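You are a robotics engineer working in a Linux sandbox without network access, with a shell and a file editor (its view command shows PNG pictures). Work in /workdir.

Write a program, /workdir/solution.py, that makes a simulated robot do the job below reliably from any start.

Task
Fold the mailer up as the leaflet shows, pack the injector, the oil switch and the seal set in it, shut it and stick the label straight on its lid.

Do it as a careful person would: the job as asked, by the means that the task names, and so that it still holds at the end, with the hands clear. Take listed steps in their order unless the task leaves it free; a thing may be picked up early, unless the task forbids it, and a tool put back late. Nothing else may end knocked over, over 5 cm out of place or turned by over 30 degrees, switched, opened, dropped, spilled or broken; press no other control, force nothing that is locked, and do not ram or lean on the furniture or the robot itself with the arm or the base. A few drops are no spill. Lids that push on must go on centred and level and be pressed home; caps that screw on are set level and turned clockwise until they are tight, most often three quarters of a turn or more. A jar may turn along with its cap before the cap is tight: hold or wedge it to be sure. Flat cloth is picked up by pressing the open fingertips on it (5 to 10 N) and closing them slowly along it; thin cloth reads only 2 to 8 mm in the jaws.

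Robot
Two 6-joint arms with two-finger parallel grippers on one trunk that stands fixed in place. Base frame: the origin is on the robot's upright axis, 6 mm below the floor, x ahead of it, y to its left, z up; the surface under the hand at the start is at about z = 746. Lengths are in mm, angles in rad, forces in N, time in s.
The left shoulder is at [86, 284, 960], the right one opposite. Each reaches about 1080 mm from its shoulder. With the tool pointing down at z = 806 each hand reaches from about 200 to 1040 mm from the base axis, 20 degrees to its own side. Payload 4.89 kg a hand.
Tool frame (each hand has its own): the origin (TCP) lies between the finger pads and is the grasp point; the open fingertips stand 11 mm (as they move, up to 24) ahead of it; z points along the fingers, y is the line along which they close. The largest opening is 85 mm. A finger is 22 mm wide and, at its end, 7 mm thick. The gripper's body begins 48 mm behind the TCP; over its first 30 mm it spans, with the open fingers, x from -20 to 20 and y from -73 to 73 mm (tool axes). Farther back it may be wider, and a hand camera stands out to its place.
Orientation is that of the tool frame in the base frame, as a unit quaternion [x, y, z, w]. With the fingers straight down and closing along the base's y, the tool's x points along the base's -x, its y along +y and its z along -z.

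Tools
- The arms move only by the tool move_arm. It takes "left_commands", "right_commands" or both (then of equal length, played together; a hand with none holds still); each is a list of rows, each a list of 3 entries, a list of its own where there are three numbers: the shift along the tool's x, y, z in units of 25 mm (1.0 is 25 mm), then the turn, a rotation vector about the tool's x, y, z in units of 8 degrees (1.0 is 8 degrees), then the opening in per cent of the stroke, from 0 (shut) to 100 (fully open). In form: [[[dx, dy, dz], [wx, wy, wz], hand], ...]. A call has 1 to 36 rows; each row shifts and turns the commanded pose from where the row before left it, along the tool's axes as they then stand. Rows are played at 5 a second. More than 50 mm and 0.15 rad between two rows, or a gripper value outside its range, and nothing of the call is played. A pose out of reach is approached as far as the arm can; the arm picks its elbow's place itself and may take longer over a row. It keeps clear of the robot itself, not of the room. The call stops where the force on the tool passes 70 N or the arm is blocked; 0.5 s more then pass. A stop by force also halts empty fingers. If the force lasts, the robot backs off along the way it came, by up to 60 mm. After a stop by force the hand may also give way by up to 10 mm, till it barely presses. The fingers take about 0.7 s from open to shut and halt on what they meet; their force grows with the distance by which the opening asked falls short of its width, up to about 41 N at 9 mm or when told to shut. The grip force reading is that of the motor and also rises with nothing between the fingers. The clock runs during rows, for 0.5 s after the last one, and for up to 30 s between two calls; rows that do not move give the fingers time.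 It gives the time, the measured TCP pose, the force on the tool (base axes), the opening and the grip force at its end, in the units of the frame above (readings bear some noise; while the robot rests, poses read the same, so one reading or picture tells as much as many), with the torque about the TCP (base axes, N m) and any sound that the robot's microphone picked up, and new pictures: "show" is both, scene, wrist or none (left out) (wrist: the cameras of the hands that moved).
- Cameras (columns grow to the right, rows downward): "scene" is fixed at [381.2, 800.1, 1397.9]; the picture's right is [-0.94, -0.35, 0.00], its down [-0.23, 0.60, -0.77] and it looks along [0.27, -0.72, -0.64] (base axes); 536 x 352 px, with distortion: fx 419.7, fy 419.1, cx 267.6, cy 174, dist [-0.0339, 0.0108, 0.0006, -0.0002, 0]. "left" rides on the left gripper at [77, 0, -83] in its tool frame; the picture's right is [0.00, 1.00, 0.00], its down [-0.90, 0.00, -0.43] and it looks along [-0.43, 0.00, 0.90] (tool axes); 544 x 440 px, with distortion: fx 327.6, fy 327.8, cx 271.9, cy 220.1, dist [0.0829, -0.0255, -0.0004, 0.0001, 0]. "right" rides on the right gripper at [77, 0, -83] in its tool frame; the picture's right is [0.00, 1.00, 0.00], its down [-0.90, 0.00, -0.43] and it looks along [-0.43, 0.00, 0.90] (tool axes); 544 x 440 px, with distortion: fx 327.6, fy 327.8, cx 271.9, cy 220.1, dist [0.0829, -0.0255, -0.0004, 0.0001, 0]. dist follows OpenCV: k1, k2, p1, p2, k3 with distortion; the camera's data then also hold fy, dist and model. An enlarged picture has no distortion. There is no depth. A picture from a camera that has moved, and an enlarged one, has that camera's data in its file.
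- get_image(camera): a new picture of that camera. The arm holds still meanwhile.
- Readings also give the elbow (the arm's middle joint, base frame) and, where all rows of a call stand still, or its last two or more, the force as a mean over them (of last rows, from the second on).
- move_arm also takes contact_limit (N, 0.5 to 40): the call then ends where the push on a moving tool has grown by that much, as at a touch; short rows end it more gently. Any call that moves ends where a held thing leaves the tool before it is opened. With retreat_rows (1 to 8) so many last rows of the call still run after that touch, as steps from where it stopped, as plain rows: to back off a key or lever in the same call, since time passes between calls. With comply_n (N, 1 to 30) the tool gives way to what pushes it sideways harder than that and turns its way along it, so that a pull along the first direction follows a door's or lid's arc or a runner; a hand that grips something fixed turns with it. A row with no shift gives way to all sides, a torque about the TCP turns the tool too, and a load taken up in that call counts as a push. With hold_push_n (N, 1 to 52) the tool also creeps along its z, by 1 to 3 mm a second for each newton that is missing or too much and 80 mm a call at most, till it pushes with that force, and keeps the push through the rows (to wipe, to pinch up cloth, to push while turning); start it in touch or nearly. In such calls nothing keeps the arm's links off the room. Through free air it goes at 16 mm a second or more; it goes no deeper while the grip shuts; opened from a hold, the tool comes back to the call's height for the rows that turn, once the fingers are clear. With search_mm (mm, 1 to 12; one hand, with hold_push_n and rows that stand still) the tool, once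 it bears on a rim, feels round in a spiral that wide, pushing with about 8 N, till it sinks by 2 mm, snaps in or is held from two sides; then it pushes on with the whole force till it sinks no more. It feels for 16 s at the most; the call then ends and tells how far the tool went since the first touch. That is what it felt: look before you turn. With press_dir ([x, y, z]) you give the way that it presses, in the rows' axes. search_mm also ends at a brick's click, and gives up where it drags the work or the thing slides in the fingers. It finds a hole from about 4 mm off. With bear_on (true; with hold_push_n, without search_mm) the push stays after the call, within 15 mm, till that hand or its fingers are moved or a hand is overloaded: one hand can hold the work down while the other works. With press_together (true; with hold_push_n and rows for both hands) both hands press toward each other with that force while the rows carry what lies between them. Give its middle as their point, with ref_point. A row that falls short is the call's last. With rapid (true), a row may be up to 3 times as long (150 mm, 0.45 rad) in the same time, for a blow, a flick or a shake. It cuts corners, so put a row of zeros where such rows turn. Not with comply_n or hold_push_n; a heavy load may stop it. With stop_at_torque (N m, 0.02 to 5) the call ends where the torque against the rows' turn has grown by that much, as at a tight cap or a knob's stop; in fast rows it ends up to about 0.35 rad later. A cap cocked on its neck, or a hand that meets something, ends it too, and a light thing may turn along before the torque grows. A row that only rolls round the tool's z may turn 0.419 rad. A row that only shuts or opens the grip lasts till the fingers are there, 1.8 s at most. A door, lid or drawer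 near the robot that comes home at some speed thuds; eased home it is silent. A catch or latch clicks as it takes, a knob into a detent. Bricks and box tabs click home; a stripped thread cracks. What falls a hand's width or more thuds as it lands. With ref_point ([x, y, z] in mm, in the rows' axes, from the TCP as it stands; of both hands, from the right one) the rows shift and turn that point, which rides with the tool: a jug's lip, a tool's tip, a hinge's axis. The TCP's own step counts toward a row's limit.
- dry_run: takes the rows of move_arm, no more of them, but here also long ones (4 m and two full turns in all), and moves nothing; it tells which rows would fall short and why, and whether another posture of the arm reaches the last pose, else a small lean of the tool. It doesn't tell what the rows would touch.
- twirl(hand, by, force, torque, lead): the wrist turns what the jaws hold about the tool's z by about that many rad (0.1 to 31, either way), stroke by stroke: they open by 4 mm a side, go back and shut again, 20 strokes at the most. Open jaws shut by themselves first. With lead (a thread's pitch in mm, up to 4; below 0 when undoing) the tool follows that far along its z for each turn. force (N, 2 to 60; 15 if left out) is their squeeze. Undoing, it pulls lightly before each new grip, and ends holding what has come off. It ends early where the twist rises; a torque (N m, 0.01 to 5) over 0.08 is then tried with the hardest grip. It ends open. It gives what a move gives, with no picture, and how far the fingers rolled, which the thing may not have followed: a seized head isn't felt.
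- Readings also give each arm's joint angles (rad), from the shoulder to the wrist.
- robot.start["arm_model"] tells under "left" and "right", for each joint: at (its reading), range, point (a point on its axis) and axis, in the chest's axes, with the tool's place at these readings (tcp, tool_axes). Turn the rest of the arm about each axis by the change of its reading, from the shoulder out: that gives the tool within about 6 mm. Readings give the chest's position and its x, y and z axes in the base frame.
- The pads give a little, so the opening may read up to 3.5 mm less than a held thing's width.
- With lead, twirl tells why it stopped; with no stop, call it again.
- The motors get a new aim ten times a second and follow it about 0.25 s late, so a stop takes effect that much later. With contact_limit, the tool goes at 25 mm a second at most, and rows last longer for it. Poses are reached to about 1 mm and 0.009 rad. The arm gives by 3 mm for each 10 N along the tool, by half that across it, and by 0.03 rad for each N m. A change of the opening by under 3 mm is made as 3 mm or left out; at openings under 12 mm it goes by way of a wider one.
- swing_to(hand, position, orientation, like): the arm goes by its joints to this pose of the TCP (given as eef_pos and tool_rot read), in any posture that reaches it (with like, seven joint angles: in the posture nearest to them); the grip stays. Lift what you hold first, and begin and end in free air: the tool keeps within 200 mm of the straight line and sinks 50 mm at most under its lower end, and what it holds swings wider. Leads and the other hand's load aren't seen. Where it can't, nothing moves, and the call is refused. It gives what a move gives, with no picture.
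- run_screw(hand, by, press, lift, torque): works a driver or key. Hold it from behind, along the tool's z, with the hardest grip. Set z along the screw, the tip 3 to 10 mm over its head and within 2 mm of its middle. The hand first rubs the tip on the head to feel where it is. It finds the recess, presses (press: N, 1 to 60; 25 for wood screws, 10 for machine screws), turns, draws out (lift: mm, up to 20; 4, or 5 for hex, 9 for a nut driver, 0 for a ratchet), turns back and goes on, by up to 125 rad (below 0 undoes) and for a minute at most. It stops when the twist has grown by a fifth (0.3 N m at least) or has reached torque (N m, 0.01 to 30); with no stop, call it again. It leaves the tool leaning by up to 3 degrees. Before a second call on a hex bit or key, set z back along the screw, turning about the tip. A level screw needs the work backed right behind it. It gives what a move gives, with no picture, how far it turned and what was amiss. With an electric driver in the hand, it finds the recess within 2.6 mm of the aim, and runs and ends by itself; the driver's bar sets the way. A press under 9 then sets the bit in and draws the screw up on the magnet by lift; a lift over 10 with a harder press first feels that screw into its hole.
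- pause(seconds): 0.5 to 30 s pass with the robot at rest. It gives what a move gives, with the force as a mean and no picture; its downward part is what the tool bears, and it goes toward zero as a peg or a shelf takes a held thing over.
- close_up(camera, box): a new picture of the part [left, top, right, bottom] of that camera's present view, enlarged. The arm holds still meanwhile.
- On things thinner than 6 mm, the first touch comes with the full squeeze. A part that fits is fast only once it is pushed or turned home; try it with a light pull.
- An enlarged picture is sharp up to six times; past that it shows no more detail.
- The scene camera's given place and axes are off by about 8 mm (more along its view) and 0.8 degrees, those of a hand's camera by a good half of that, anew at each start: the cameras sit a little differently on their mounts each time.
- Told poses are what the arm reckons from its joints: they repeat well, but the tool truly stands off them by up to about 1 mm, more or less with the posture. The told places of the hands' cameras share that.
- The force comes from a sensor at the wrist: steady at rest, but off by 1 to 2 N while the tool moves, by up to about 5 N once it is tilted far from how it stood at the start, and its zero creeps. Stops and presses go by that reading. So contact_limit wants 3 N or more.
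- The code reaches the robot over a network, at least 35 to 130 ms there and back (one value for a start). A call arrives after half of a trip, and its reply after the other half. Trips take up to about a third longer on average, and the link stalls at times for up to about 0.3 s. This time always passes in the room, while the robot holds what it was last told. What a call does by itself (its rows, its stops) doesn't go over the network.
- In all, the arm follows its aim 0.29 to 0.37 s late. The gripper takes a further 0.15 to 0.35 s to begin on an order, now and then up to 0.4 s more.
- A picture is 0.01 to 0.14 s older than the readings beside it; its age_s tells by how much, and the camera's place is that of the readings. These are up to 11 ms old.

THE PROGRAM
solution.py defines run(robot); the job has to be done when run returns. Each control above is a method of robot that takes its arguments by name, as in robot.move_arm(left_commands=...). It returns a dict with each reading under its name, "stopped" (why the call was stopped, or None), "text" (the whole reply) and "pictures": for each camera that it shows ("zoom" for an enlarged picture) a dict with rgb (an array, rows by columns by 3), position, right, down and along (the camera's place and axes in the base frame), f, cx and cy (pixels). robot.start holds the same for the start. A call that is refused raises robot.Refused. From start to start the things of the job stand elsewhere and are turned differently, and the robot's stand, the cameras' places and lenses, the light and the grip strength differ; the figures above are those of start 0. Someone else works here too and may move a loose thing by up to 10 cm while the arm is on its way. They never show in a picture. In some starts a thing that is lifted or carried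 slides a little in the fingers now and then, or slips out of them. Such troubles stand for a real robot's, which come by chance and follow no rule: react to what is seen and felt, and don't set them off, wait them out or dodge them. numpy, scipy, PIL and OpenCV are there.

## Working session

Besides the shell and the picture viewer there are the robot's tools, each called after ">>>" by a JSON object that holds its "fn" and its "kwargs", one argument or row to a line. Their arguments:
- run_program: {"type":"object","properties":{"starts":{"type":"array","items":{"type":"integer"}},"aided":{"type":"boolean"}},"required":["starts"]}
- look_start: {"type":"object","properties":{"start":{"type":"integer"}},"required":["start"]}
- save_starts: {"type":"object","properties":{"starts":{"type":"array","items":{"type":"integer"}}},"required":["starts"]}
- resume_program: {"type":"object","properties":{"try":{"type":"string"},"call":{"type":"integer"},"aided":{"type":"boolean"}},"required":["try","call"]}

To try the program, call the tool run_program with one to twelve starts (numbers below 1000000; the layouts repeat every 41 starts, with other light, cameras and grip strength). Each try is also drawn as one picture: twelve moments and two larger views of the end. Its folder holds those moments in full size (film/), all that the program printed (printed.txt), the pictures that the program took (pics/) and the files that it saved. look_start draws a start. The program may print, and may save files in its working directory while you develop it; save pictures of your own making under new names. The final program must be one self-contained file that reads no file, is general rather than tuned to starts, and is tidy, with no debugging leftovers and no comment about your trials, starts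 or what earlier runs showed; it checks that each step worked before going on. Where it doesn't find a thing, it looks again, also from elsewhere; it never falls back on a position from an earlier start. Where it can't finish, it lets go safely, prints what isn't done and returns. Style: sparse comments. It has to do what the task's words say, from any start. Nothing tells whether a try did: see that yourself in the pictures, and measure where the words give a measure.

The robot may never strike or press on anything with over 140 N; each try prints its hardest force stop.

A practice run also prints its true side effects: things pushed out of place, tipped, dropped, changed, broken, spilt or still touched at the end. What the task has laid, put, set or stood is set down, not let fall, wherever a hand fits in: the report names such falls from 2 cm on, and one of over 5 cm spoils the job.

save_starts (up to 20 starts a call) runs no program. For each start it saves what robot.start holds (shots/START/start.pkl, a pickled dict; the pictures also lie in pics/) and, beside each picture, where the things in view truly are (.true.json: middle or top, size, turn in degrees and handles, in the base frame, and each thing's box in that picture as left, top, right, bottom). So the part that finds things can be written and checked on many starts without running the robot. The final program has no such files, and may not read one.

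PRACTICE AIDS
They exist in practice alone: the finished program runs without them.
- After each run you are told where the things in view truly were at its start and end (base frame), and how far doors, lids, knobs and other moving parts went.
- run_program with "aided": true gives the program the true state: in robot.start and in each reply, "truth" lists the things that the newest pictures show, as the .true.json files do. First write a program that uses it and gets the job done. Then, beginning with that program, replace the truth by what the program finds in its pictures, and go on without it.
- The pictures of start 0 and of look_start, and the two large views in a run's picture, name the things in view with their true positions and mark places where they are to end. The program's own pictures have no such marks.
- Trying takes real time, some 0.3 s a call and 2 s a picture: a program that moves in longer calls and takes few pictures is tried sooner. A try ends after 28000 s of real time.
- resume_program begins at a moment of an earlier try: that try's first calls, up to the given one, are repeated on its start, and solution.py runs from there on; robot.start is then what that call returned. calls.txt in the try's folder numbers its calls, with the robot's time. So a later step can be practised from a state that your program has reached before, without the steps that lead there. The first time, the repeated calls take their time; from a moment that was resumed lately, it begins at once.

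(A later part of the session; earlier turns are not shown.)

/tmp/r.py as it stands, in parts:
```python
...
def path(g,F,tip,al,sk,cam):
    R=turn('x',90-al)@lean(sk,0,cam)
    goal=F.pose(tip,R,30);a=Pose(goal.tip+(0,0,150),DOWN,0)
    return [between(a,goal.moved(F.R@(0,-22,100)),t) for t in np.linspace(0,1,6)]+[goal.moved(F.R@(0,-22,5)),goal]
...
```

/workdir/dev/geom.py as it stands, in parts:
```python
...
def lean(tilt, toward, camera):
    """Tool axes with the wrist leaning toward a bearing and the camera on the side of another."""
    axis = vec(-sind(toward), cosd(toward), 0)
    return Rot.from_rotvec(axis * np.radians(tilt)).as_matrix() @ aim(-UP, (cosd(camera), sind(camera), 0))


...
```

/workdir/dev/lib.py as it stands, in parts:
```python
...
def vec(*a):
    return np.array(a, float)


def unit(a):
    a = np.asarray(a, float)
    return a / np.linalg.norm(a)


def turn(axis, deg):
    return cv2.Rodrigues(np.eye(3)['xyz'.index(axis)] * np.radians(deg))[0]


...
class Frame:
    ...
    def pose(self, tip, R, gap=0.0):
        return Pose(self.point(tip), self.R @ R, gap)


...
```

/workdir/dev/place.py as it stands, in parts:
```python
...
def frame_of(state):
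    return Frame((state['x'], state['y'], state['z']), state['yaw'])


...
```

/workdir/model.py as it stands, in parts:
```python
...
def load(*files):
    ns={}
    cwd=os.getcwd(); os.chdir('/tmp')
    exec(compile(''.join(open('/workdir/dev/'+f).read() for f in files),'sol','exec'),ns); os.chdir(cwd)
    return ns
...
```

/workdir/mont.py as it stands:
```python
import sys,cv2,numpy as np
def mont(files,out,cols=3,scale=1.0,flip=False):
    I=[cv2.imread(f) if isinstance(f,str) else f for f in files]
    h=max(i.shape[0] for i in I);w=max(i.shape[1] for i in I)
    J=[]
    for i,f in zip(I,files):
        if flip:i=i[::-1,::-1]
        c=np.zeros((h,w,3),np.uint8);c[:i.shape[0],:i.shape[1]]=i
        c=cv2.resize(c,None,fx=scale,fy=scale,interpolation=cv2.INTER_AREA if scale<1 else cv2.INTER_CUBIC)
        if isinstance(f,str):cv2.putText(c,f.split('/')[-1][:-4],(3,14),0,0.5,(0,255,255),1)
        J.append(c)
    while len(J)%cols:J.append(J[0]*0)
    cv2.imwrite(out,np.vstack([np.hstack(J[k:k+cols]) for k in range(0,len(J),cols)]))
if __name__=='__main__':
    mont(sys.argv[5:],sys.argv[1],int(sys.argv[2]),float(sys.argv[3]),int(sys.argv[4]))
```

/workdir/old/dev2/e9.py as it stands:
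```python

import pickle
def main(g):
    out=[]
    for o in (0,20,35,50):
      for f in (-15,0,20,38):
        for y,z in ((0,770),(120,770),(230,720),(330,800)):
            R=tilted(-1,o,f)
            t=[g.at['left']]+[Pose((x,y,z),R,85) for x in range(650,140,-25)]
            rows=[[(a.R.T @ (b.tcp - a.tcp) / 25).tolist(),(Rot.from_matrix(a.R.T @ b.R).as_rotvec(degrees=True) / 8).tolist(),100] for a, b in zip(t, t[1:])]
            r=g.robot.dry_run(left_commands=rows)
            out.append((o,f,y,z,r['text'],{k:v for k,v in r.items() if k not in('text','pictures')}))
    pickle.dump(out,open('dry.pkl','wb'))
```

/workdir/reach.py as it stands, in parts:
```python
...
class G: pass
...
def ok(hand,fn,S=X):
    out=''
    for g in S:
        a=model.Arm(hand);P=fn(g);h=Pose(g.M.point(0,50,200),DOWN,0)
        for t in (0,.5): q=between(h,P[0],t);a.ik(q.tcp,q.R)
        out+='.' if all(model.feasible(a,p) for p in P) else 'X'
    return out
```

View /tmp/a.png

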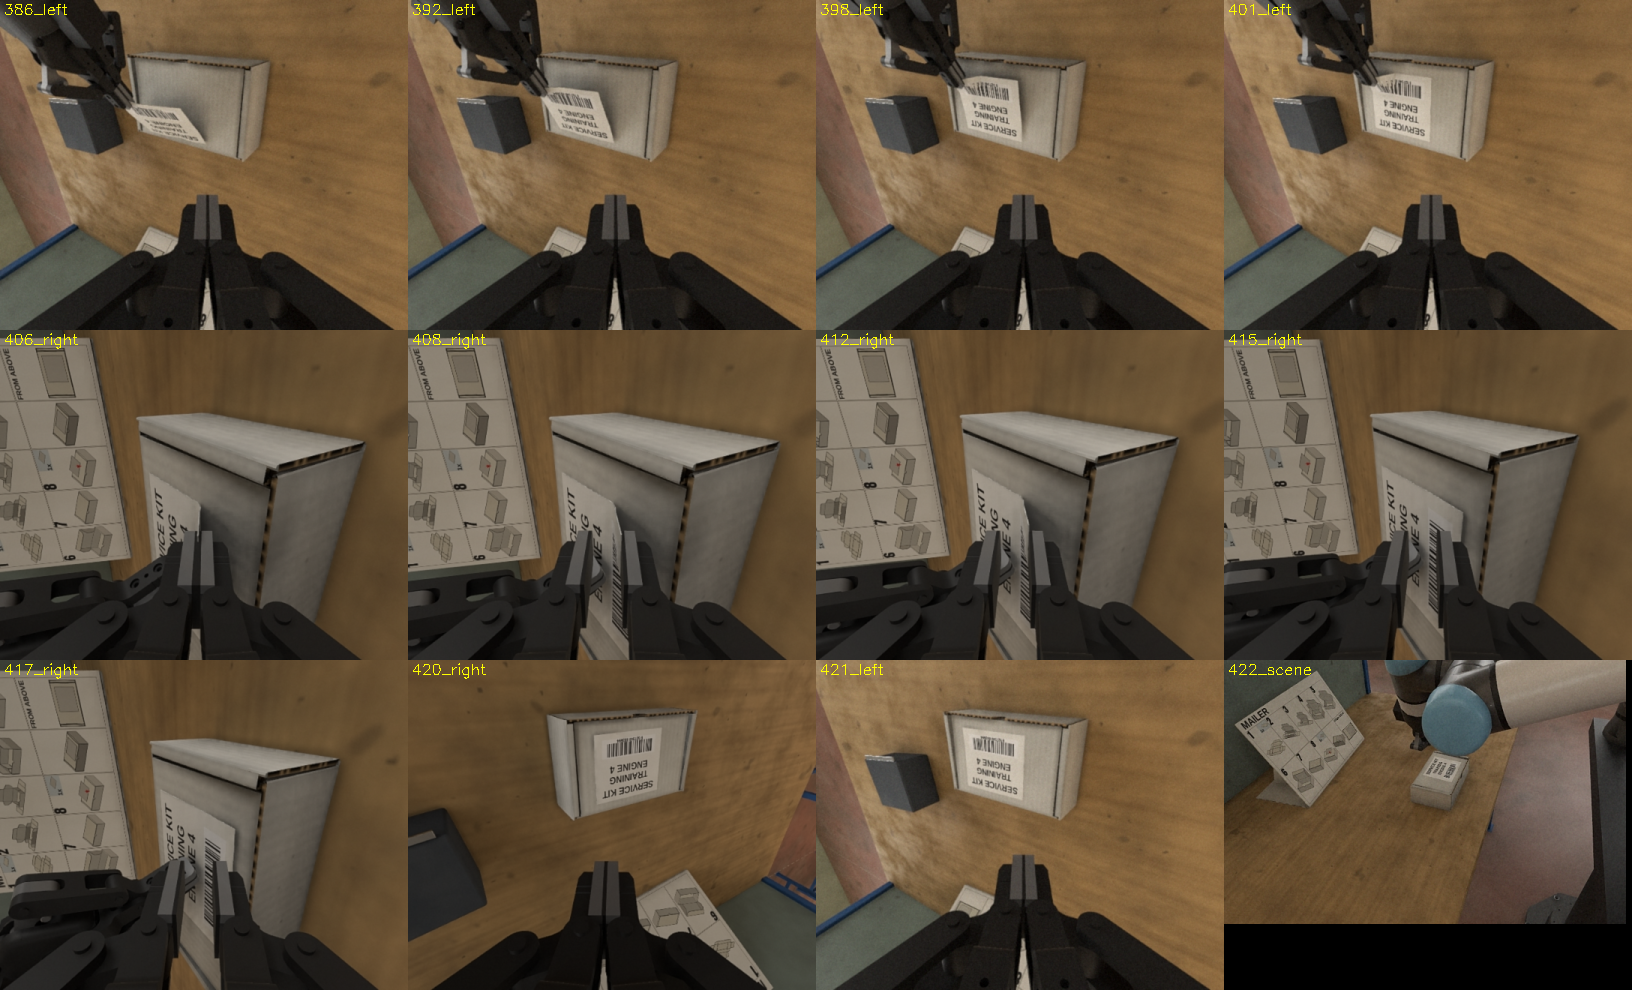

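```bash
cd /workdir
ls runs/*/pics/*zoom* 2>/dev/null | grep png | head -30; python3 - <<'E'
import cv2,numpy as np
ims=[]
for s in range(0,24):
    im=cv2.imread(f'/workdir/shots/{s}/pics/000_scene.png')
    if im is None: continue
    ims.append(cv2.putText(cv2.resize(im,(402,264)),str(s),(5,15),0,.5,(0,255,255)))
ims=ims[:16]
cv2.imwrite('/tmp/a.png',np.vstack([np.hstack(ims[i:i+4]) for i in range(0,16,4)]))
E
```

```text
runs/003_start0/pics/004_zoom.png
runs/003_start0/pics/005_zoom.png
runs/003_start0/pics/006_zoom.png
runs/003_start0/pics/007_zoom.png
runs/003_start0/pics/008_zoom.png
runs/004_start0/pics/004_zoom.png
runs/004_start0/pics/005_zoom.png
runs/004_start0/pics/006_zoom.png
runs/004_start0/pics/007_zoom.png
runs/004_start0/pics/009_zoom.png
runs/004_start0/pics/010_zoom.png
runs/010_start0/pics/002_zoom.png
runs/010_start0/pics/003_zoom.png
runs/010_start0/pics/006_zoom.png
runs/010_start0/pics/008_zoom.png
runs/010_start0/pics/009_zoom.png
runs/010_start0/pics/018_zoom.png
runs/016_start0/pics/012_zoom.png
runs/016_start0/pics/021_zoom.png
runs/016_start0/pics/023_zoom.png
runs/016_start0/pics/030_zoom.png
runs/016_start0/pics/032_zoom.png
runs/016_start0/pics/041_zoom.png
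runs/016_start0/pics/044_zoom.png
runs/017_start0/pics/045_zoom.png
runs/018_start0/pics/046_zoom.png
runs/019_start0/pics/125_zoom.png
runs/021_start0/pics/046_zoom.png
runs/021_start0/pics/126_zoom.png
```

View /tmp/a.png

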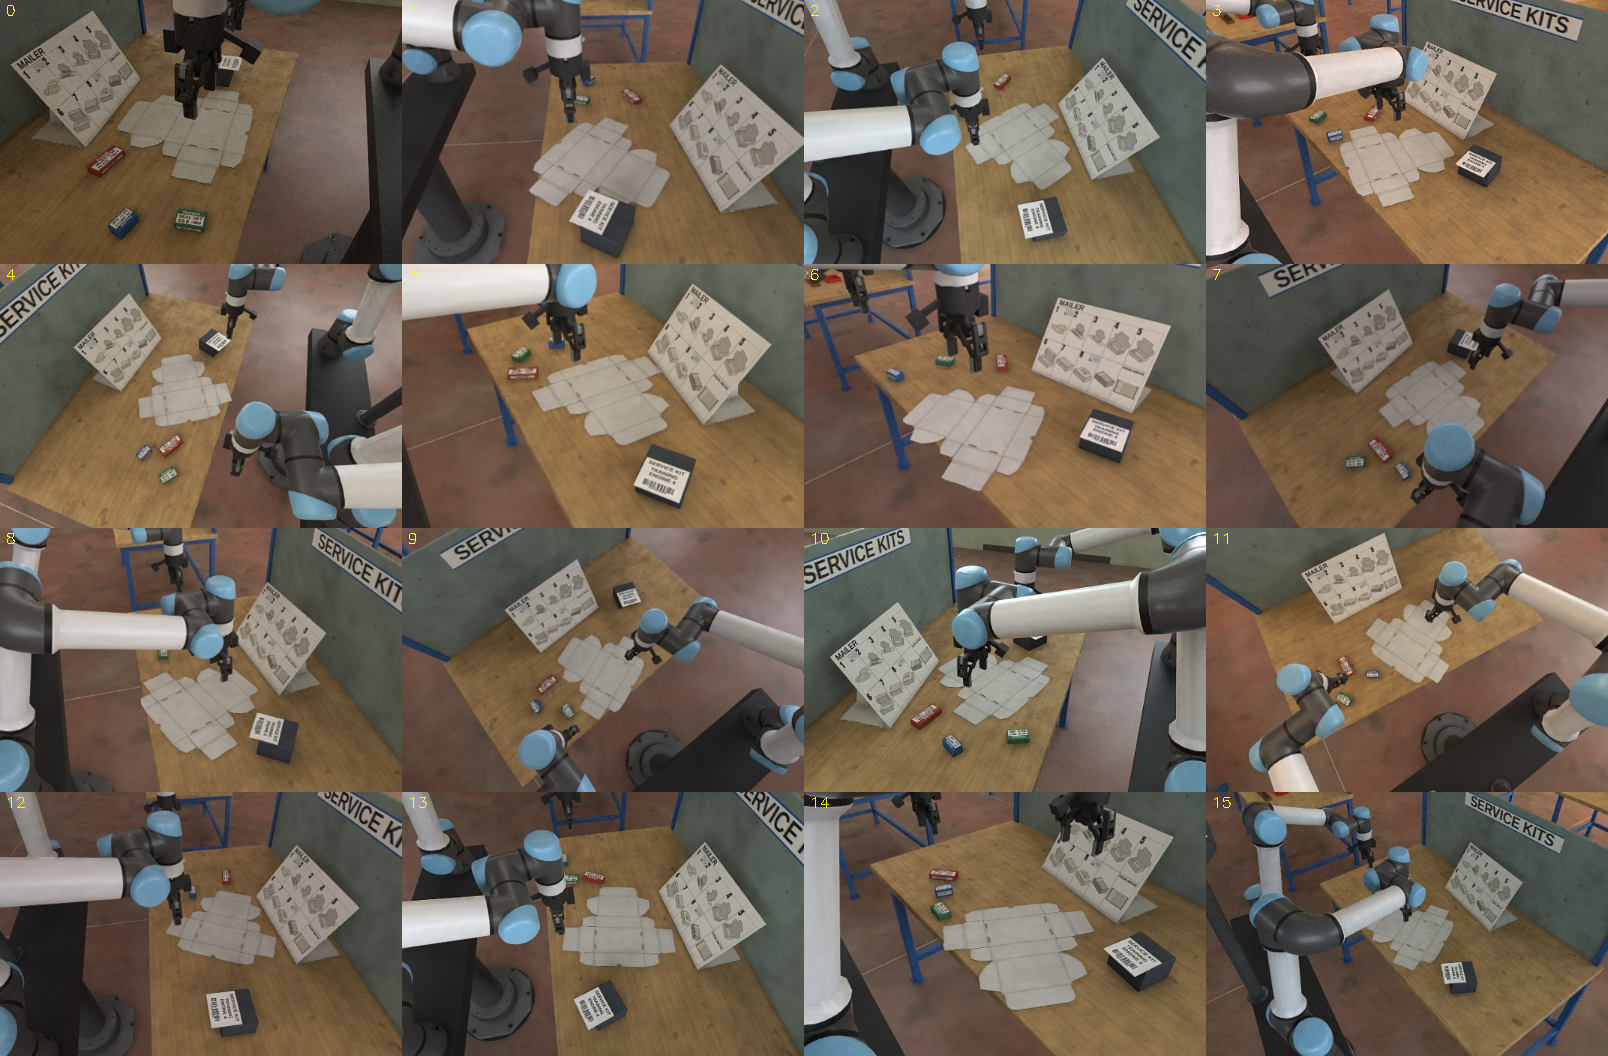

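```bash
cd /workdir && ls runs | tr '\n' ' '; python3 - <<'E'
import cv2,numpy as np,glob
ims=[]
for d in ['042_start0','033_start21','036_start2','036_start16']+[x[5:] for x in sorted(glob.glob('runs/02[89]*')+glob.glob('runs/03[01]*'))]:
    f=glob.glob(f'runs/{d}/pics/00[56]_right.png')
    if not f: continue
    im=cv2.imread(f[0])[::-1,::-1][0:230,0:400]
    ims.append(cv2.putText(cv2.resize(im,None,fx=1.35,fy=1.35,interpolation=cv2.INTER_CUBIC),d,(5,15),0,.5,(0,255,255)))
ims=ims[:9]; ims+=[0*ims[0]]*(-len(ims)%3)
cv2.imwrite('/tmp/a.png',np.vstack([np.hstack(ims[i:i+3]) for i in range(0,len(ims),3)]))
E
```

```text
003_start0 004_start0 005_start0 006_start0 007_start0 008_start0 009_start0 010_start0 011_start0 012_start0 013_start0 014_start0 015_start0 016_start0 017_start0 018_start0 019_start0 020_start0 020_start1 020_start11 020_start13 020_start16 020_start18 020_start5 020_start6 020_start7 020_start8 021_start0 022_start0 023_start0 024_start0 025_start0 026_start0 027_start0 028_start18 028_start23 028_start3 029_start1 029_start16 029_start18 029_start2 029_start21 030_start21 031_start21 032_start21 033_start21 034_start21 035_start21 036_start0 036_start16 036_start2 037_start0 037_start16 038_start0 039_start0 040_start0 041_start0 042_start0 043_start0 044_start0 045_start0 
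```

View /tmp/a.png

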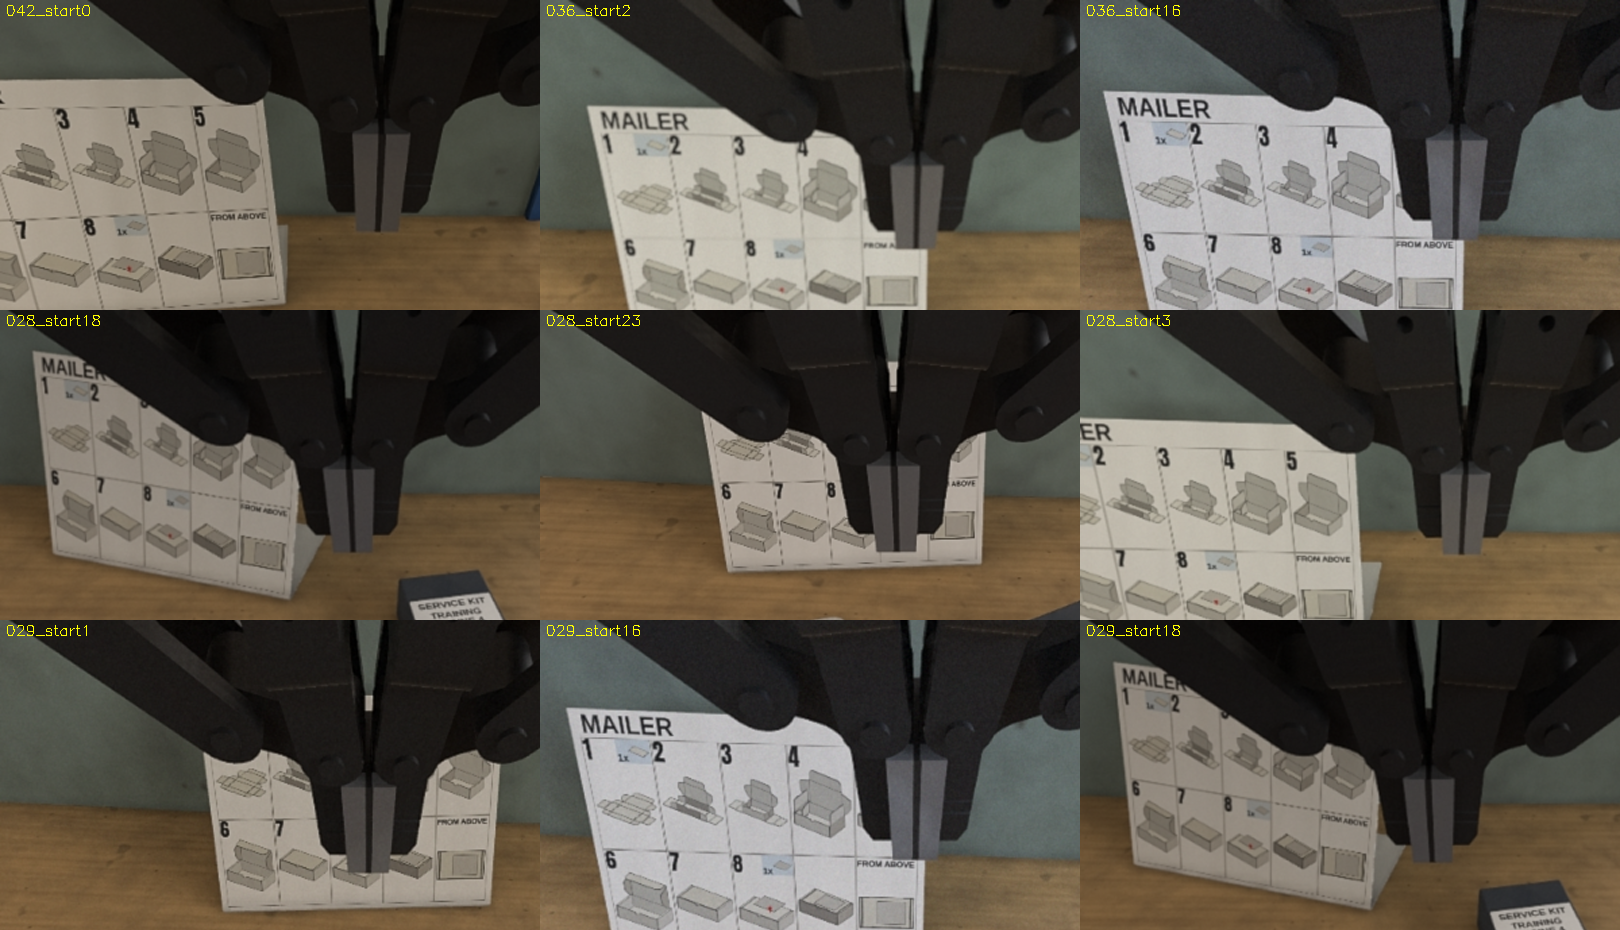

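```bash
cd /workdir && python3 mont.py /tmp/a.png 5 0.5 0 runs/003_start0/pics/*zoom.png runs/004_start0/pics/00[4-9]*zoom.png; cat reach.py; cat off.py; cat stubs.py
```

```text
"""ok(hand, fn(g)->[poses]) : which extreme workplaces fail"""
import model,numpy as np,pickle,os
ns=model.load(*[f+'.py' for f in 'lib geom see place fold pack shut label'.split() if os.path.exists(f'/workdir/dev/{f}.py')]);globals().update(ns)
W=[]
L=pickle.load(open('/workdir/layouts.pkl','rb'))
class G: pass
for n,l in L.items():
    g=G();g.label=dict(zip(('x','y','yaw'),l['label']),z=l['z']+75);g.edge=Frame((l['edge'][0],0,l['z']),l['edge'][1]);g.M=workplace(g);g.n=n;g.box={};W.append(g)
X=[]
for x,yaw,y,z in ((400,-83,0,731),(400,-97,0,750),(400,-83,150,731),(400,-97,150,750),(600,-97,150,731),(600,-83,150,750),(600,-83,0,750)):
    g=G();g.edge=Frame((x,0,z),yaw);g.M=Frame(g.edge.point(-y,OVERHANG,0),yaw);g.n='%d/%d/%d'%(x,-yaw,y);g.box={};X.append(g)
def ok(hand,fn,S=X):
    out=''
    for g in S:
        a=model.Arm(hand);P=fn(g);h=Pose(g.M.point(0,50,200),DOWN,0)
        for t in (0,.5): q=between(h,P[0],t);a.ik(q.tcp,q.R)
        out+='.' if all(model.feasible(a,p) for p in P) else 'X'
    return out
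"""off.py FIRST LAST layouts... : kinematic check of the stages with perfect perception"""
import sys,os,pickle,model,numpy as np
from multiprocessing import Pool
FILES=[f+'.py' for f in 'lib geom see place fold pack shut label main dbg exp'.split() if os.path.exists(f'/workdir/dev/{f}.py')]
L=pickle.load(open('/workdir/layouts.pkl','rb'))
L[90]={**L[16],'edge':(400,-97)};L[91]={**L[16],'edge':(400,-83)};L[92]={**L[21],'edge':(600,-97)}
L[93]={**L[2],'edge':(400,-97)}
def one(n):
    ns=model.load(*FILES);l=L[n];Frame=ns['Frame'];z=l['z']
    f=model.Fake(ns,pickle.load(open(f'/workdir/shots/{n if n<90 else 16}/start.pkl','rb')),verbose=False);g=f.rig=ns['Job'](f)
    exec(open('/workdir/stubs.py').read(),ns)
    g.box=dict(zip(('x','y','yaw'),l['mailer']),z=z);g.label=dict(zip(('x','y','yaw'),l['label']),z=z+75);g.edge=f.edge=Frame((l['edge'][0],0,z),l['edge'][1])
    g.cartons={k:Frame((*l[k][:2],z),l[k][2]) for k in ns['CARTONS']};ns['G']=g
    F=ns['feeder'](g);P=np.mgrid[-60:61:10,-59:60:9.8,5:76:10].reshape(3,-1).T;P=P[(abs(P[:,0])>55)|(abs(P[:,1])>55)|(P[:,2]>70)]
    f.extra={'feeder':P@F.R.T+F.o,'label':np.mgrid[-55:56:10,-82:-59:7,75:76].reshape(3,-1).T@F.R.T+F.o}
    names=[s.__name__ for _,s in ns['STEPS']];t0=0
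    try:
        for i,(_,s) in enumerate(ns['STEPS'][:names.index(sys.argv[2])+1]):
            f.quiet=i<names.index(sys.argv[1])
            s(g)
            if f.quiet:t0=f.t
    except ns['Halt'] as e: print(n,'HALT',e)
    return n,f.issues,f.t-t0
if __name__=='__main__':
    R=Pool(2).map(one,[int(a) for a in sys.argv[3:]] or list(L))
    model.summary([(n,type('F',(),{'issues':i})) for n,i,t in R],40);print('time',[round(t) for _,_,t in R])
def _look(self,paths=None,hands=None):
    if paths: self.move(paths,speed=200,rest=2)
    return [None]*len(hands or paths)
Job.look=_look
Sheet.fit=lambda s,start,views,free,*a,**k:{**{k:0.0 for k in free},**start}
Sheet.support=lambda s,*a,**k:np.ones(300)
def find_blank(g,z):
    o=overviews(g);next(o);next(o);return g.box,[]
def card_colour(*a): return None
def find_things(*a): return True
def table_edge(*a): return None
def find_carton(v,w,name,floor,where,*a): return G.cartons[name] if where(G.cartons[name].o) else None
def holds(*a,**k): return True
_survey=survey
def survey(g):
    z=g.box['z'];_survey(g);g.box['z']=z
STEPS[0]=('',survey)
Sheet.scan=lambda s,st,*a,**k:st

_put=put_in
def put_in(g,name):
    _put(g,name);g.cartons[name]=Frame(g.M.point(*STOWAGE[name][0],3),g.M.yaw+STOWAGE[name][1])
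_pb=push_back
def push_back(g,f):
    _pb(g,f);g.cartons['injector']=Frame(g.M.point(-25,29,3),g.M.yaw)
```

View /tmp/a.png

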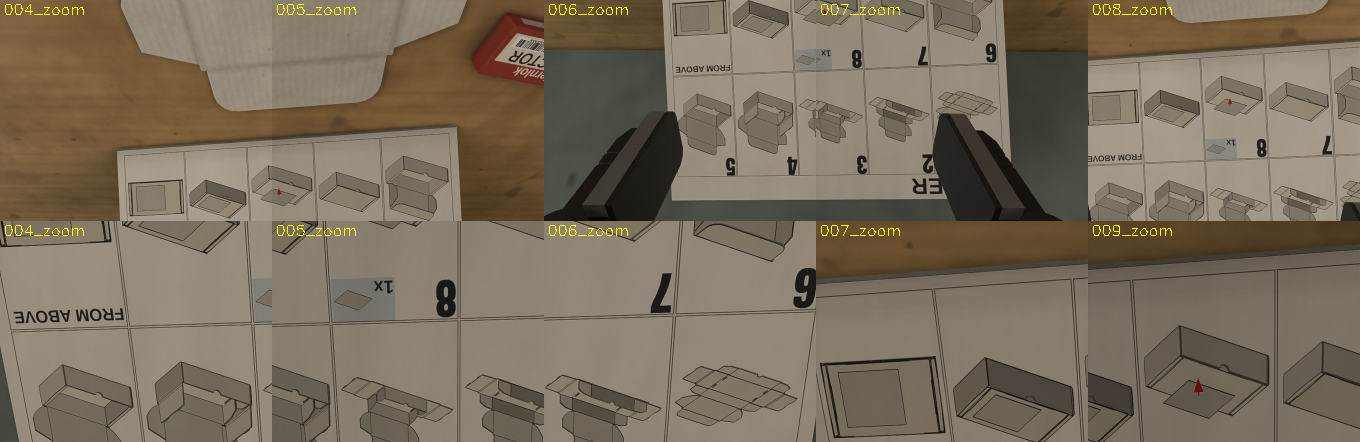

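```bash
cd /workdir && python3 - <<'E'
import cv2,numpy as np
im=cv2.imread('runs/004_start0/pics/007_zoom.png')
c=im[255:440,0:280]
big=cv2.resize(c,None,fx=3,fy=3,interpolation=cv2.INTER_CUBIC)
out=[big]
# other starts
row=[]
for d,(x,y) in {'036_start2':(261,216),'036_start16':(256,217),'028_start3':(183,218),'029_start1':(342,182),'029_start16':(256,217),'042_start0':(182,195)}.items():
    import glob
    f=glob.glob(f'runs/{d}/pics/00[56]_right.png')[0]
    i=cv2.imread(f)[::-1,::-1][y-20:y+20,x-30:x+30]
    i=cv2.normalize(i,None,0,255,cv2.NORM_MINMAX)
    row.append(cv2.resize(i,(277,185),interpolation=cv2.INTER_CUBIC))
r=np.vstack([np.hstack(row[i:i+2]) for i in (0,2,4)])
cv2.imwrite('/tmp/a.png',np.hstack([big,r]))
E
```

```text
(no output)
```

View /tmp/a.png

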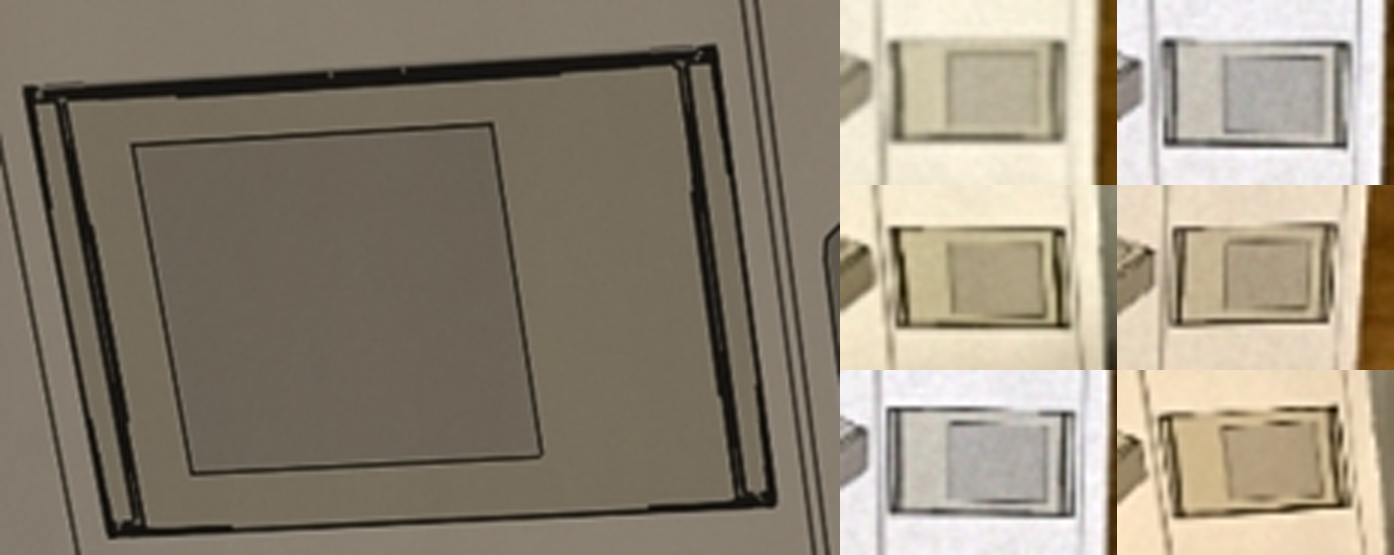

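```bash
cd /workdir && cat > /tmp/t.py <<'E'
import sys; sys.path.insert(0,'/workdir')
from reach import *
def on(frame,R,roll=0,shift=(0,0,0),gap=0):
    fold,Q=vec(18.3,0,0),turn('y',-roll)
    d=unit(R[:,2]*(0,1,1))
    tip=vec(40,-15.3,1.2)-19*d
    return frame.pose(fold+Q@(tip-fold)+shift,Q@R,gap)
Y=[]
for x in (520,600,960):
  for y in (-220,-370,-520):
    for yaw in (-55,-90,-135):
        g=G();g.label=dict(x=x,y=y,yaw=yaw,z=815);g.M=Frame((600,-300,740),-90);Y.append(g)
for g in W: g.M=Frame((g.label['x']-50,g.label['y'],800),-90)
print(sorted((round(g.label['x']),round(g.label['y']),round(g.label['yaw'])) for g in W))
for al in (35,45):
  for sk in (0,-25,25):
    R=turn('x',90-al)@lean(sk,0,0)
    def fn(g):
        L=frame_of(g.label)
        return [on(L,R,0,(0,-40,60),18),on(L,R,0,(0,-30,-12),18),on(L,R),on(L,R,12),on(L,R,25),on(L,R,25,(0,5,25)),on(L,R,0,(0,30,55)),on(L,R,0,(0,30,85))]
    print(al,sk,ok('right',fn,W),ok('right',fn,Y))
E
python3 /tmp/t.py
```

```text
[(541, -235, -119), (600, -390, -72), (622, -415, -98), (644, -370, -100), (664, -491, -59), (666, -387, -115), (675, -270, -115), (681, -267, -83), (690, -412, -90), (692, -409, -74), (692, -314, -115), (693, -453, -123), (701, -345, -72), (731, -408, -99), (790, -370, -120), (800, -409, -131), (801, -289, -69), (806, -295, -72), (824, -319, -78), (827, -462, -87), (852, -276, -121), (863, -501, -65), (907, -316, -126), (916, -393, -67), (932, -395, -81), (946, -324, -107)]
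35 0 ............XX............ XX.XX.XXX....X.XX..........
35 -25 .......................... X..XX.XX....X.......X......
35 25 .....X......XX..X......... XXXXXXXXX.X.XX.X.X......X..
45 0 .......................... XX.XX.XXX......X...........
45 -25 .......................... X..XX.XX............X......
45 25 .....X..........X......... .X.XXXXXX...X..X.X.........
```

```bash
cd /workdir && sed -i 's/for al in (35,45):/for al in (35,50,60):/; s/for sk in (0,-25,25):/for sk in (-15,-40):/; /^print(sorted/d' /tmp/t.py && python3 /tmp/t.py; grep -rl "dry_run" runs/*/solution.py old/* 2>/dev/null | head; grep -h -i -A3 "dry" runs/*/log.txt runs/*/printed.txt 2>/dev/null | cut -c1-400 | head -20; cat model.py | sed -n 1,200p
```

```text
35 -15 .............X............ X..XX.XX........X..........
35 -40 .X........XX.X.X.......... XX.X..XX....X..X....X..X..X
50 -15 .......................... X..XX.XX............X......
50 -40 .........................X ...X..XX............X..X..X
60 -15 .......................... ...XX.XX............X..X...
60 -40 .........................X ...X..X.............X..X..X
runs/026_start0/solution.py
old/dev2/e9.py
"""Offline kinematics and clearance checks."""
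import pickle,os,sys,re
import numpy as np,cv2
from scipy.spatial.transform import Rotation as Rot
def load(*files):
    ns={}
    cwd=os.getcwd(); os.chdir('/tmp')
    exec(compile(''.join(open('/workdir/dev/'+f).read() for f in files),'sol','exec'),ns); os.chdir(cwd)
    return ns
START=pickle.load(open('/workdir/shots/0/start.pkl','rb'))
IDX=[0,1,3,4,5,6]
def rod(a,t):
    K=np.array([[0,-a[2],a[1]],[a[2],0,-a[0]],[-a[1],a[0],0]]);return np.eye(3)+np.sin(t)*K+(1-np.cos(t))*K@K
class Arm:
    def __init__(s,h):
        m=START['arm_model'][h]; s.q0=np.array(m['at'])[IDX]; s.rng=np.array(m['range'])[IDX]
        s.P=np.array(m['point'])[IDX]+[0,0,960]; s.A=np.array(m['axis'])[IDX]; s.A/=np.linalg.norm(s.A,axis=1)[:,None]
        s.tcp=np.array(m['tcp'])+[0,0,960]; s.R=np.array(m['tool_axes']).T; s.q=s.q0.copy(); s.rng[2,1]=np.radians(159)
    def fk(s,q):
        R=np.eye(3);t=np.zeros(3);P=[];A=[]
        for p,a,d in zip(s.P,s.A,q-s.q0):
            P.append(R@p+t);A.append(R@a);r=rod(a,d);t=t+R@(p-r@p);R=R@r
        return R@s.tcp+t,R@s.R,np.array(P),np.array(A)
    def ik(s,p,R):
        q=s.q.copy()
        for i in range(30):
            t,r,P,A=s.fk(q);e=np.r_[(p-t)/300,Rot.from_matrix(R@r.T).as_rotvec()]
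            if np.abs(e).max()<1e-4:break
            J=np.vstack([np.cross(A,t-P).T/300,A.T]);d=np.linalg.solve(J.T@J+1e-4*np.eye(6),J.T@e)
            q=np.clip(q+d/max(1,np.abs(d).max()/.3),s.rng[:,0],s.rng[:,1])
        s.q=q;return np.abs(e).max()*300
    def capsules(s):
        t,r,P,A=s.fk(s.q);z=r[:,2]
        lat=P[4]-P[3];lat/=np.linalg.norm(lat);wc=t-z*242;ax=wc-P[4];ax/=np.linalg.norm(ax)
        return {'upper':(P[1],P[2]+lat*131,58),'fore':(P[2],P[3],42),'w1':(P[3]-lat*15,P[4],42),'w2':(P[4]-ax*15,wc,42),'w3':(wc-z*15,t-z*141,40)}
def tipl(g): return np.sqrt(57.5**2-(g/2-5.5)**2)-33
def box(P,lo,hi):
    lo,hi=np.array(lo),np.array(hi);d=np.abs(P-(lo+hi)/2)-(hi-lo)/2
    return np.linalg.norm(np.maximum(d,0),axis=1)+np.minimum(d.max(1),0)
def seg(P,a,b):
    a,b=np.array(a,float),np.array(b,float);t=np.clip((P-a)@(b-a)/((b-a)@(b-a)),0,1);return np.linalg.norm(P-a-t[:,None]*(b-a),axis=1)
def ext(d2,d1): return np.hypot(np.maximum(d2,0),np.maximum(d1,0))+np.minimum(np.maximum(d1,d2),0)
def grip_sdf(P,gap):
    Q=P.copy();Q[:,1]=np.abs(Q[:,1]);h=gap/2;z=tipl(gap);X=np.abs(P[:,0])
    return {'pad':ext(box(Q[:,[0,2]],(-6,z-33),(6,z-5))-5,np.abs(Q[:,1]-h-3.65)-3.65),'backing':box(Q,(-7,h+7,z-40),(7,h+14,z-7.5)),
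     'knuckle':ext(seg(Q[:,1:],(h+8,z-45),(h+27,z-52))-6.5,X-13.5),
     'link':np.minimum(ext(seg(Q[:,1:],(h+8,z-50),(13,-78))-6.5,X-19.5),ext(seg(Q[:,1:],(h+27,z-52),(59+3*gap/85,-72-22*gap/85))-6.5,X-16)),
     'palm':np.minimum(box(Q,(-21,-44,-105),(21,44,-70)),box(Q,(-21,-20,-70),(21,20,-49))),
     'body':ext(np.hypot(P[:,0],P[:,1])-38,np.abs(P[:,2]+150)-47),
     'cam':box(Q,(62,-21,-125),(102,21,-86)),'sbox':box(Q,(-58,-16,-130),(-34,16,-88))}
_c={}
def grip_cloud(gap):
    k=int(round(gap/5))*5
    if k not in _c:
        G=np.mgrid[-60:106:5,-80:81:5,-200:26:5].reshape(3,-1).T.astype(float)
        d=np.min(list(grip_sdf(G,k).values()),0);_c[k]=G[(d<0.5)&(d>-4.5)][::2]
    return _c[k]
def panel_clouds(ns):
    out={}
    for n,(_,_,_,poly) in ns['PANELS'].items():
        p=np.array(poly,'f4');pts=[a+(b-a)*t for a,b in zip(p,np.roll(p,-1,0)) for t in np.arange(0,1,3/max(3,np.linalg.norm(b-a)))]
        pts+=[(x,y) for x in np.arange(p[:,0].min(),p[:,0].max(),7) for y in np.arange(p[:,1].min(),p[:,1].max(),7) if cv2.pointPolygonTest(p,(float(x),float(y)),False)>0]
        out[n]=np.c_[np.array(pts),np.full(len(pts),1.5)]
    return out
class Fake:
    """Plays rows kinematically and reports reach, arm-arm, table and mailer clearances."""
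    class Refused(Exception): pass
    def __init__(s,ns,start=START,near=4,verbose=True):
        s.ns=ns;s.start=start;s.arm={h:Arm(h) for h in ('left','right')};s.t=0;s.near=near;s.verbose=verbose
        s.p={h:np.array(start[h+'_eef_pos']) for h in s.arm};s.R={h:Rot.from_quat(start[h+'_tool_rot']).as_matrix() for h in s.arm};s.g={h:85. for h in s.arm}
        s.clouds=panel_clouds(ns);s.rig=None;s.extra={};s.issues=[]
        for h in s.arm:s.arm[h].ik(s.p[h],s.R[h])
    def reply(s):
        r={'stopped':None,'text':'time_s','time_s':s.t}
        for h in s.arm: r.update({h+'_eef_pos':s.p[h].tolist(),h+'_tool_rot':Rot.from_matrix(s.R[h]).as_quat().tolist(),h+'_ft_force':[0,0,10],h+'_grip_width':s.g[h],h+'_joint angles':np.insert(s.arm[h].q,2,0).tolist()})
        return r
    def get_image(s,**k): return {}
    close_up=get_image
    def pause(s,**k): return s.reply()
    def move_arm(s,left_commands=None,right_commands=None,**k):
        cmd={h:c for h,c in (('left',left_commands),('right',right_commands)) if c};W={}
        def low(key,d,lim):
            if d<lim and d<W.get(key,(1e9,))[0]:W[key]=(d,i)
        M=M1=s.rig.M;M0=getattr(s,'M0',M);s.M0=M;ang={k:v for k,v in s.rig.box.items() if k in s.clouds}
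        cl=dict(s.extra);old=getattr(s,'old',ang);s.old=dict(ang)
        N=len(next(iter(cmd.values())))
        NM=max([i+1 for c in cmd.values() for i,r in enumerate(c) if np.abs(r[0]).max()>1e-9]+[1])
        for i in range(min(N,NM+1)):
            if not s.quiet and (i==0 or old!=ang or (M0.o!=M1.o).any()):
                tt=min(1,(i+1)/NM);M=s.ns['Frame'](M0.o+tt*(M1.o-M0.o),M0.yaw+tt*s.ns['wrap'](M1.yaw-M0.yaw)) if np.linalg.norm(M1.o-M0.o)<300 and ang else M1;an={n:old.get(n,0)*(1-tt)+tt*ang.get(n,0) for n in s.clouds}
                for n,c in s.clouds.items():
                    R,t=s.ns['panel_frame'](n,an);cl[n]=(c@R.T+t)@M.R.T+M.o
            for h,c in cmd.items():
                d,w,g=c[i];d=np.array(d)*25;w=np.radians(np.array(w)*8)
                assert np.linalg.norm(d)<=50 and np.linalg.norm(w)<=.15,(d,w)
                s.p[h]=s.p[h]+s.R[h]@d;s.R[h]=s.R[h]@Rot.from_rotvec(w).as_matrix();s.g[h]=g*.85
                a=s.arm[h];e=a.ik(s.p[h],s.R[h]);low(h[0]+' REACH',-e,-1)
                if s.quiet: continue
                mg=np.minimum(a.q-a.rng[:,0],a.rng[:,1]-a.q);low(h[0]+' JOINT%d'%mg.argmin(),np.degrees(mg.min()),4)
                P=a.fk(a.q)[2];low(h[0]+' SHOULDER',min(min(seg(np.linspace(p,q,6),P[0]-[0,0,160],P[0]).min(),seg(np.linspace(p,q,6),P[0],P[1]).min())-r for k,(p,q,r) in a.capsules().items() if k[0]=='w')-125,8)
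                low(h[0]+' SING',np.degrees(abs(np.arcsin(np.sin(a.q[4])))),15)
                for n,c in cl.items():
                    L=(c-s.p[h])@s.R[h];L=L[(np.abs(L[:,:2]).max(1)<115)&(L[:,2]<35)&(L[:,2]>-210)]
                    if len(L):
                        D={k:v.min()-1.5 for k,v in grip_sdf(L,s.g[h]).items()}
                        nm=n if isinstance(n,str) else n[0]+'+-'[n[1]<0]
                        low(h[0]+' tip/'+nm,min(D.pop('pad'),D.pop('backing')),s.near or 10)
                        k2=min(D,key=D.get);low(h[0]+' '+k2.upper()+'/'+nm,D[k2],s.near or 10)
                allc=np.vstack(list(cl.values()))[::3]
                for k2,(p,q,r) in a.capsules().items(): low(h[0]+' '+k2.upper()+'/things',seg(allc,p,q).min()-r,15)
                if M is not None:
                    G=grip_cloud(s.g[h]);G=G[G[:,2]<-15]@s.R[h].T+s.p[h];G=G[s.edge.local(G)[:,1]>0]
                    if len(G):low(h[0]+' TABLE',G[:,2].min()-M.o[2],8)
                for k2,(p,q,r) in a.capsules().items():
                    pts=np.linspace(p,q,8);E=s.edge.local(pts);low(h[0]+' %s/TABLE'%k2,np.hypot(np.minimum(E[:,1],0),np.maximum(E[:,2],0)).min()-r,20)
                    if k2!='upper': low(h[0]+' %s/TRUNK'%k2,min(box(pts,(-130,-520,700),(150,520,800)).min(),seg(pts,(0,0,700),(0,0,1600)).min()-30)-r-35,10)
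            if s.quiet: continue
            C={h:s.arm[h].capsules() for h in s.arm}
            for h,o in (('left','right'),('right','left')):
                G=grip_cloud(s.g[h])@s.R[h].T+s.p[h]
                for k2,(p,q,r) in C[o].items():
                    low('ARMS',seg(G,p,q).min()-r,25)
                    for k3,(p3,q3,r3) in C[h].items(): low('ARMS',seg(np.linspace(p3,q3,12),p,q).min()-r-r3,25)
            if np.linalg.norm(s.p['left']-s.p['right'])<330: low('HANDS',np.min(list(grip_sdf((G-s.p['left'])@s.R['left'],s.g['left']).values())),20)
        s.t+=N/5+.6
        f=sys._getframe(1);where=[]
        while f and len(where)<2:
            if f.f_code.co_filename=='sol' and f.f_code.co_name not in('move','look'):where.append('%s:%d'%(f.f_code.co_name,f.f_lineno-f.f_code.co_firstlineno))
            f=f.f_back
        if not os.environ.get('TIP'): W={k:v for k,v in W.items() if ' tip/' not in k}
        if W and not s.quiet:
            s.issues.append((where,W))
            if s.verbose:print('<'.join(where),'(%d)'%N,'; '.join('%s %.0f@%d'%(k,*v) for k,v in W.items()))
        return s.reply()
def summary(fakes,top=25):
    A={}
    for tag,f in fakes:
        for where,W in f.issues:
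            for k,v in W.items():
                a=A.setdefault('<'.join(where),{}).setdefault(k,[1e9,None,set()]);a[2].add(tag)
                if v[0]<a[0]:a[0],a[1]=v[0],tag
    for w,D in list(A.items())[:top]:
        D={k:a for k,a in D.items() if not re.search(os.environ.get('SKIP','^$'),w+' '+k)}
        if D: print((w+' '+'; '.join('%s %.0f'%(k,a[0])+(' x%d@%s'%(len(a[2]),a[1]) if len(a[2])<len(fakes) else '') for k,a in D.items()))[:230])
def things(s):
    import json
    return {t['name']:t for c in ('scene','left','right') for t in json.load(open(f'/workdir/shots/{s}/pics/000_{c}.true.json'))['things']}
def feasible(a,pose):
    e=a.ik(pose.tcp,pose.R);P=a.fk(a.q)[2];C=a.capsules()
    if e>1: return False
    for k,(p,q,r) in C.items():
        pts=np.linspace(p,q,8)
        if k[0]=='w' and min(seg(pts,P[0]-[0,0,160],P[0]).min(),seg(pts,P[0],P[1]).min())-r<125: return False
        if k!='upper' and box(pts,(-130,-520,700),(150,520,800)).min()-r<35: return False
    return True
```

```bash
cd /workdir && grep -n -B3 -A6 "dry_run" old/dev2/e9.py | head -40; cut -c1-330 runs/026_start0/log.txt | head -12
```

```text
8-            R=tilted(-1,o,f)
9-            t=[g.at['left']]+[Pose((x,y,z),R,85) for x in range(650,140,-25)]
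10-            rows=[[(a.R.T @ (b.tcp - a.tcp) / 25).tolist(),(Rot.from_matrix(a.R.T @ b.R).as_rotvec(degrees=True) / 8).tolist(),100] for a, b in zip(t, t[1:])]
11:            r=g.robot.dry_run(left_commands=rows)
12-            out.append((o,f,y,z,r['text'],{k:v for k,v in r.items() if k not in('text','pictures')}))
13-    pickle.dump(out,open('dry.pkl','wb'))
```

```bash
cd /workdir && python3 - <<'E'
import pickle
o=pickle.load(open('runs/026_start0/dry.pkl','rb'))
seen=set()
import re
for x in o:
    k=re.sub(r'[\d.\-]+','#',x[4])[:60]
    if k not in seen: seen.add(k); print(x[4][:500],'\n',str(x[5])[:300],'\n')
E
```

```text
left hand would fall short: row 19, 20, 21 (row 19: the arm would meet the robot's body; short by 21.0 mm and 0.0 rad; no clear posture reaches the last pose from here) 
 {'stopped': None, 'left hand would fall short': "row 19, 20, 21 (row 19: the arm would meet the robot's body; short by 21.0 mm and 0.0 rad; no clear posture reaches the last pose from here)", 'truth': [{'name': 'mailer', 'centre': [641.0, 50.0, 747.0], 'size': [206.0, 123.0, 3.0], 'yaw': -84.0, 'til 

left hand would fall short: row 15, 16, 17, 18, 19, 20, 21 (row 15: the arm would meet the robot's body; short by 15.0 mm and 0.0 rad; no clear posture reaches the last pose from here) 
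 {'stopped': None, 'left hand would fall short': "row 15, 16, 17, 18, 19, 20, 21 (row 15: the arm would meet the robot's body; short by 15.0 mm and 0.0 rad; no clear posture reaches the last pose from here)", 'truth': [{'name': 'mailer', 'centre': [641.0, 50.0, 747.0], 'size': [206.0, 123.0, 3.0], 'y 

left hand would fall short: row 17, 18, 19, 20, 21 (row 17: the arm would meet the robot's body; short by 19.0 mm and 0.0 rad; no clear posture reaches the last pose from here) 
 {'stopped': None, 'left hand would fall short': "row 17, 18, 19, 20, 21 (row 17: the arm would meet the robot's body; short by 19.0 mm and 0.0 rad; no clear posture reaches the last pose from here)", 'truth': [{'name': 'mailer', 'centre': [641.0, 50.0, 747.0], 'size': [206.0, 123.0, 3.0], 'yaw': -84 

left hand would fall short: row 16, 17, 18, 19, 20, 21 (row 16: the arm would meet the robot's body; short by 27.0 mm and 0.0 rad; no clear posture reaches the last pose from here) 
 {'stopped': None, 'left hand would fall short': "row 16, 17, 18, 19, 20, 21 (row 16: the arm would meet the robot's body; short by 27.0 mm and 0.0 rad; no clear posture reaches the last pose from here)", 'truth': [{'name': 'mailer', 'centre': [641.0, 50.0, 747.0], 'size': [206.0, 123.0, 3.0], 'yaw': 

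left hand would fall short: row 1, 2, 3, 4, 5, 6, 7, 8, 9, 10, 11, 12, 13, 14, 15, 19, 20, 21 (row 1: the arm would meet the other arm; short by 61.0 mm and 0.192 rad; no clear posture reaches the last pose from here) 
 {'stopped': None, 'left hand would fall short': 'row 1, 2, 3, 4, 5, 6, 7, 8, 9, 10, 11, 12, 13, 14, 15, 19, 20, 21 (row 1: the arm would meet the other arm; short by 61.0 mm and 0.192 rad; no clear posture reaches the last pose from here)', 'truth': [{'name': 'mailer', 'centre': [641.0, 50.0, 747.0] 

left hand would fall short: row 18, 19, 20, 21 (row 18: the arm would meet the robot's body; short by 14.0 mm and 0.0 rad; no clear posture reaches the last pose from here) 
 {'stopped': None, 'left hand would fall short': "row 18, 19, 20, 21 (row 18: the arm would meet the robot's body; short by 14.0 mm and 0.0 rad; no clear posture reaches the last pose from here)", 'truth': [{'name': 'mailer', 'centre': [641.0, 50.0, 747.0], 'size': [206.0, 123.0, 3.0], 'yaw': -84.0,  

left hand would fall short: row 14, 15, 16, 17, 18, 19, 20, 21 (row 14: the arm would meet the robot's body; short by 20.0 mm and 0.0 rad; no clear posture reaches the last pose from here) 
 {'stopped': None, 'left hand would fall short': "row 14, 15, 16, 17, 18, 19, 20, 21 (row 14: the arm would meet the robot's body; short by 20.0 mm and 0.0 rad; no clear posture reaches the last pose from here)", 'truth': [{'name': 'mailer', 'centre': [641.0, 50.0, 747.0], 'size': [206.0, 123.0, 3.0] 

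left hand would fall short: row 13, 14, 15, 16, 17, 18, 19, 20, 21 (row 13: the arm would meet the robot's body; short by 6.0 mm and 0.0 rad; no clear posture reaches the last pose from here) 
 {'stopped': None, 'left hand would fall short': "row 13, 14, 15, 16, 17, 18, 19, 20, 21 (row 13: the arm would meet the robot's body; short by 6.0 mm and 0.0 rad; no clear posture reaches the last pose from here)", 'truth': [{'name': 'mailer', 'centre': [641.0, 50.0, 747.0], 'size': [206.0, 123.0, 3 
```

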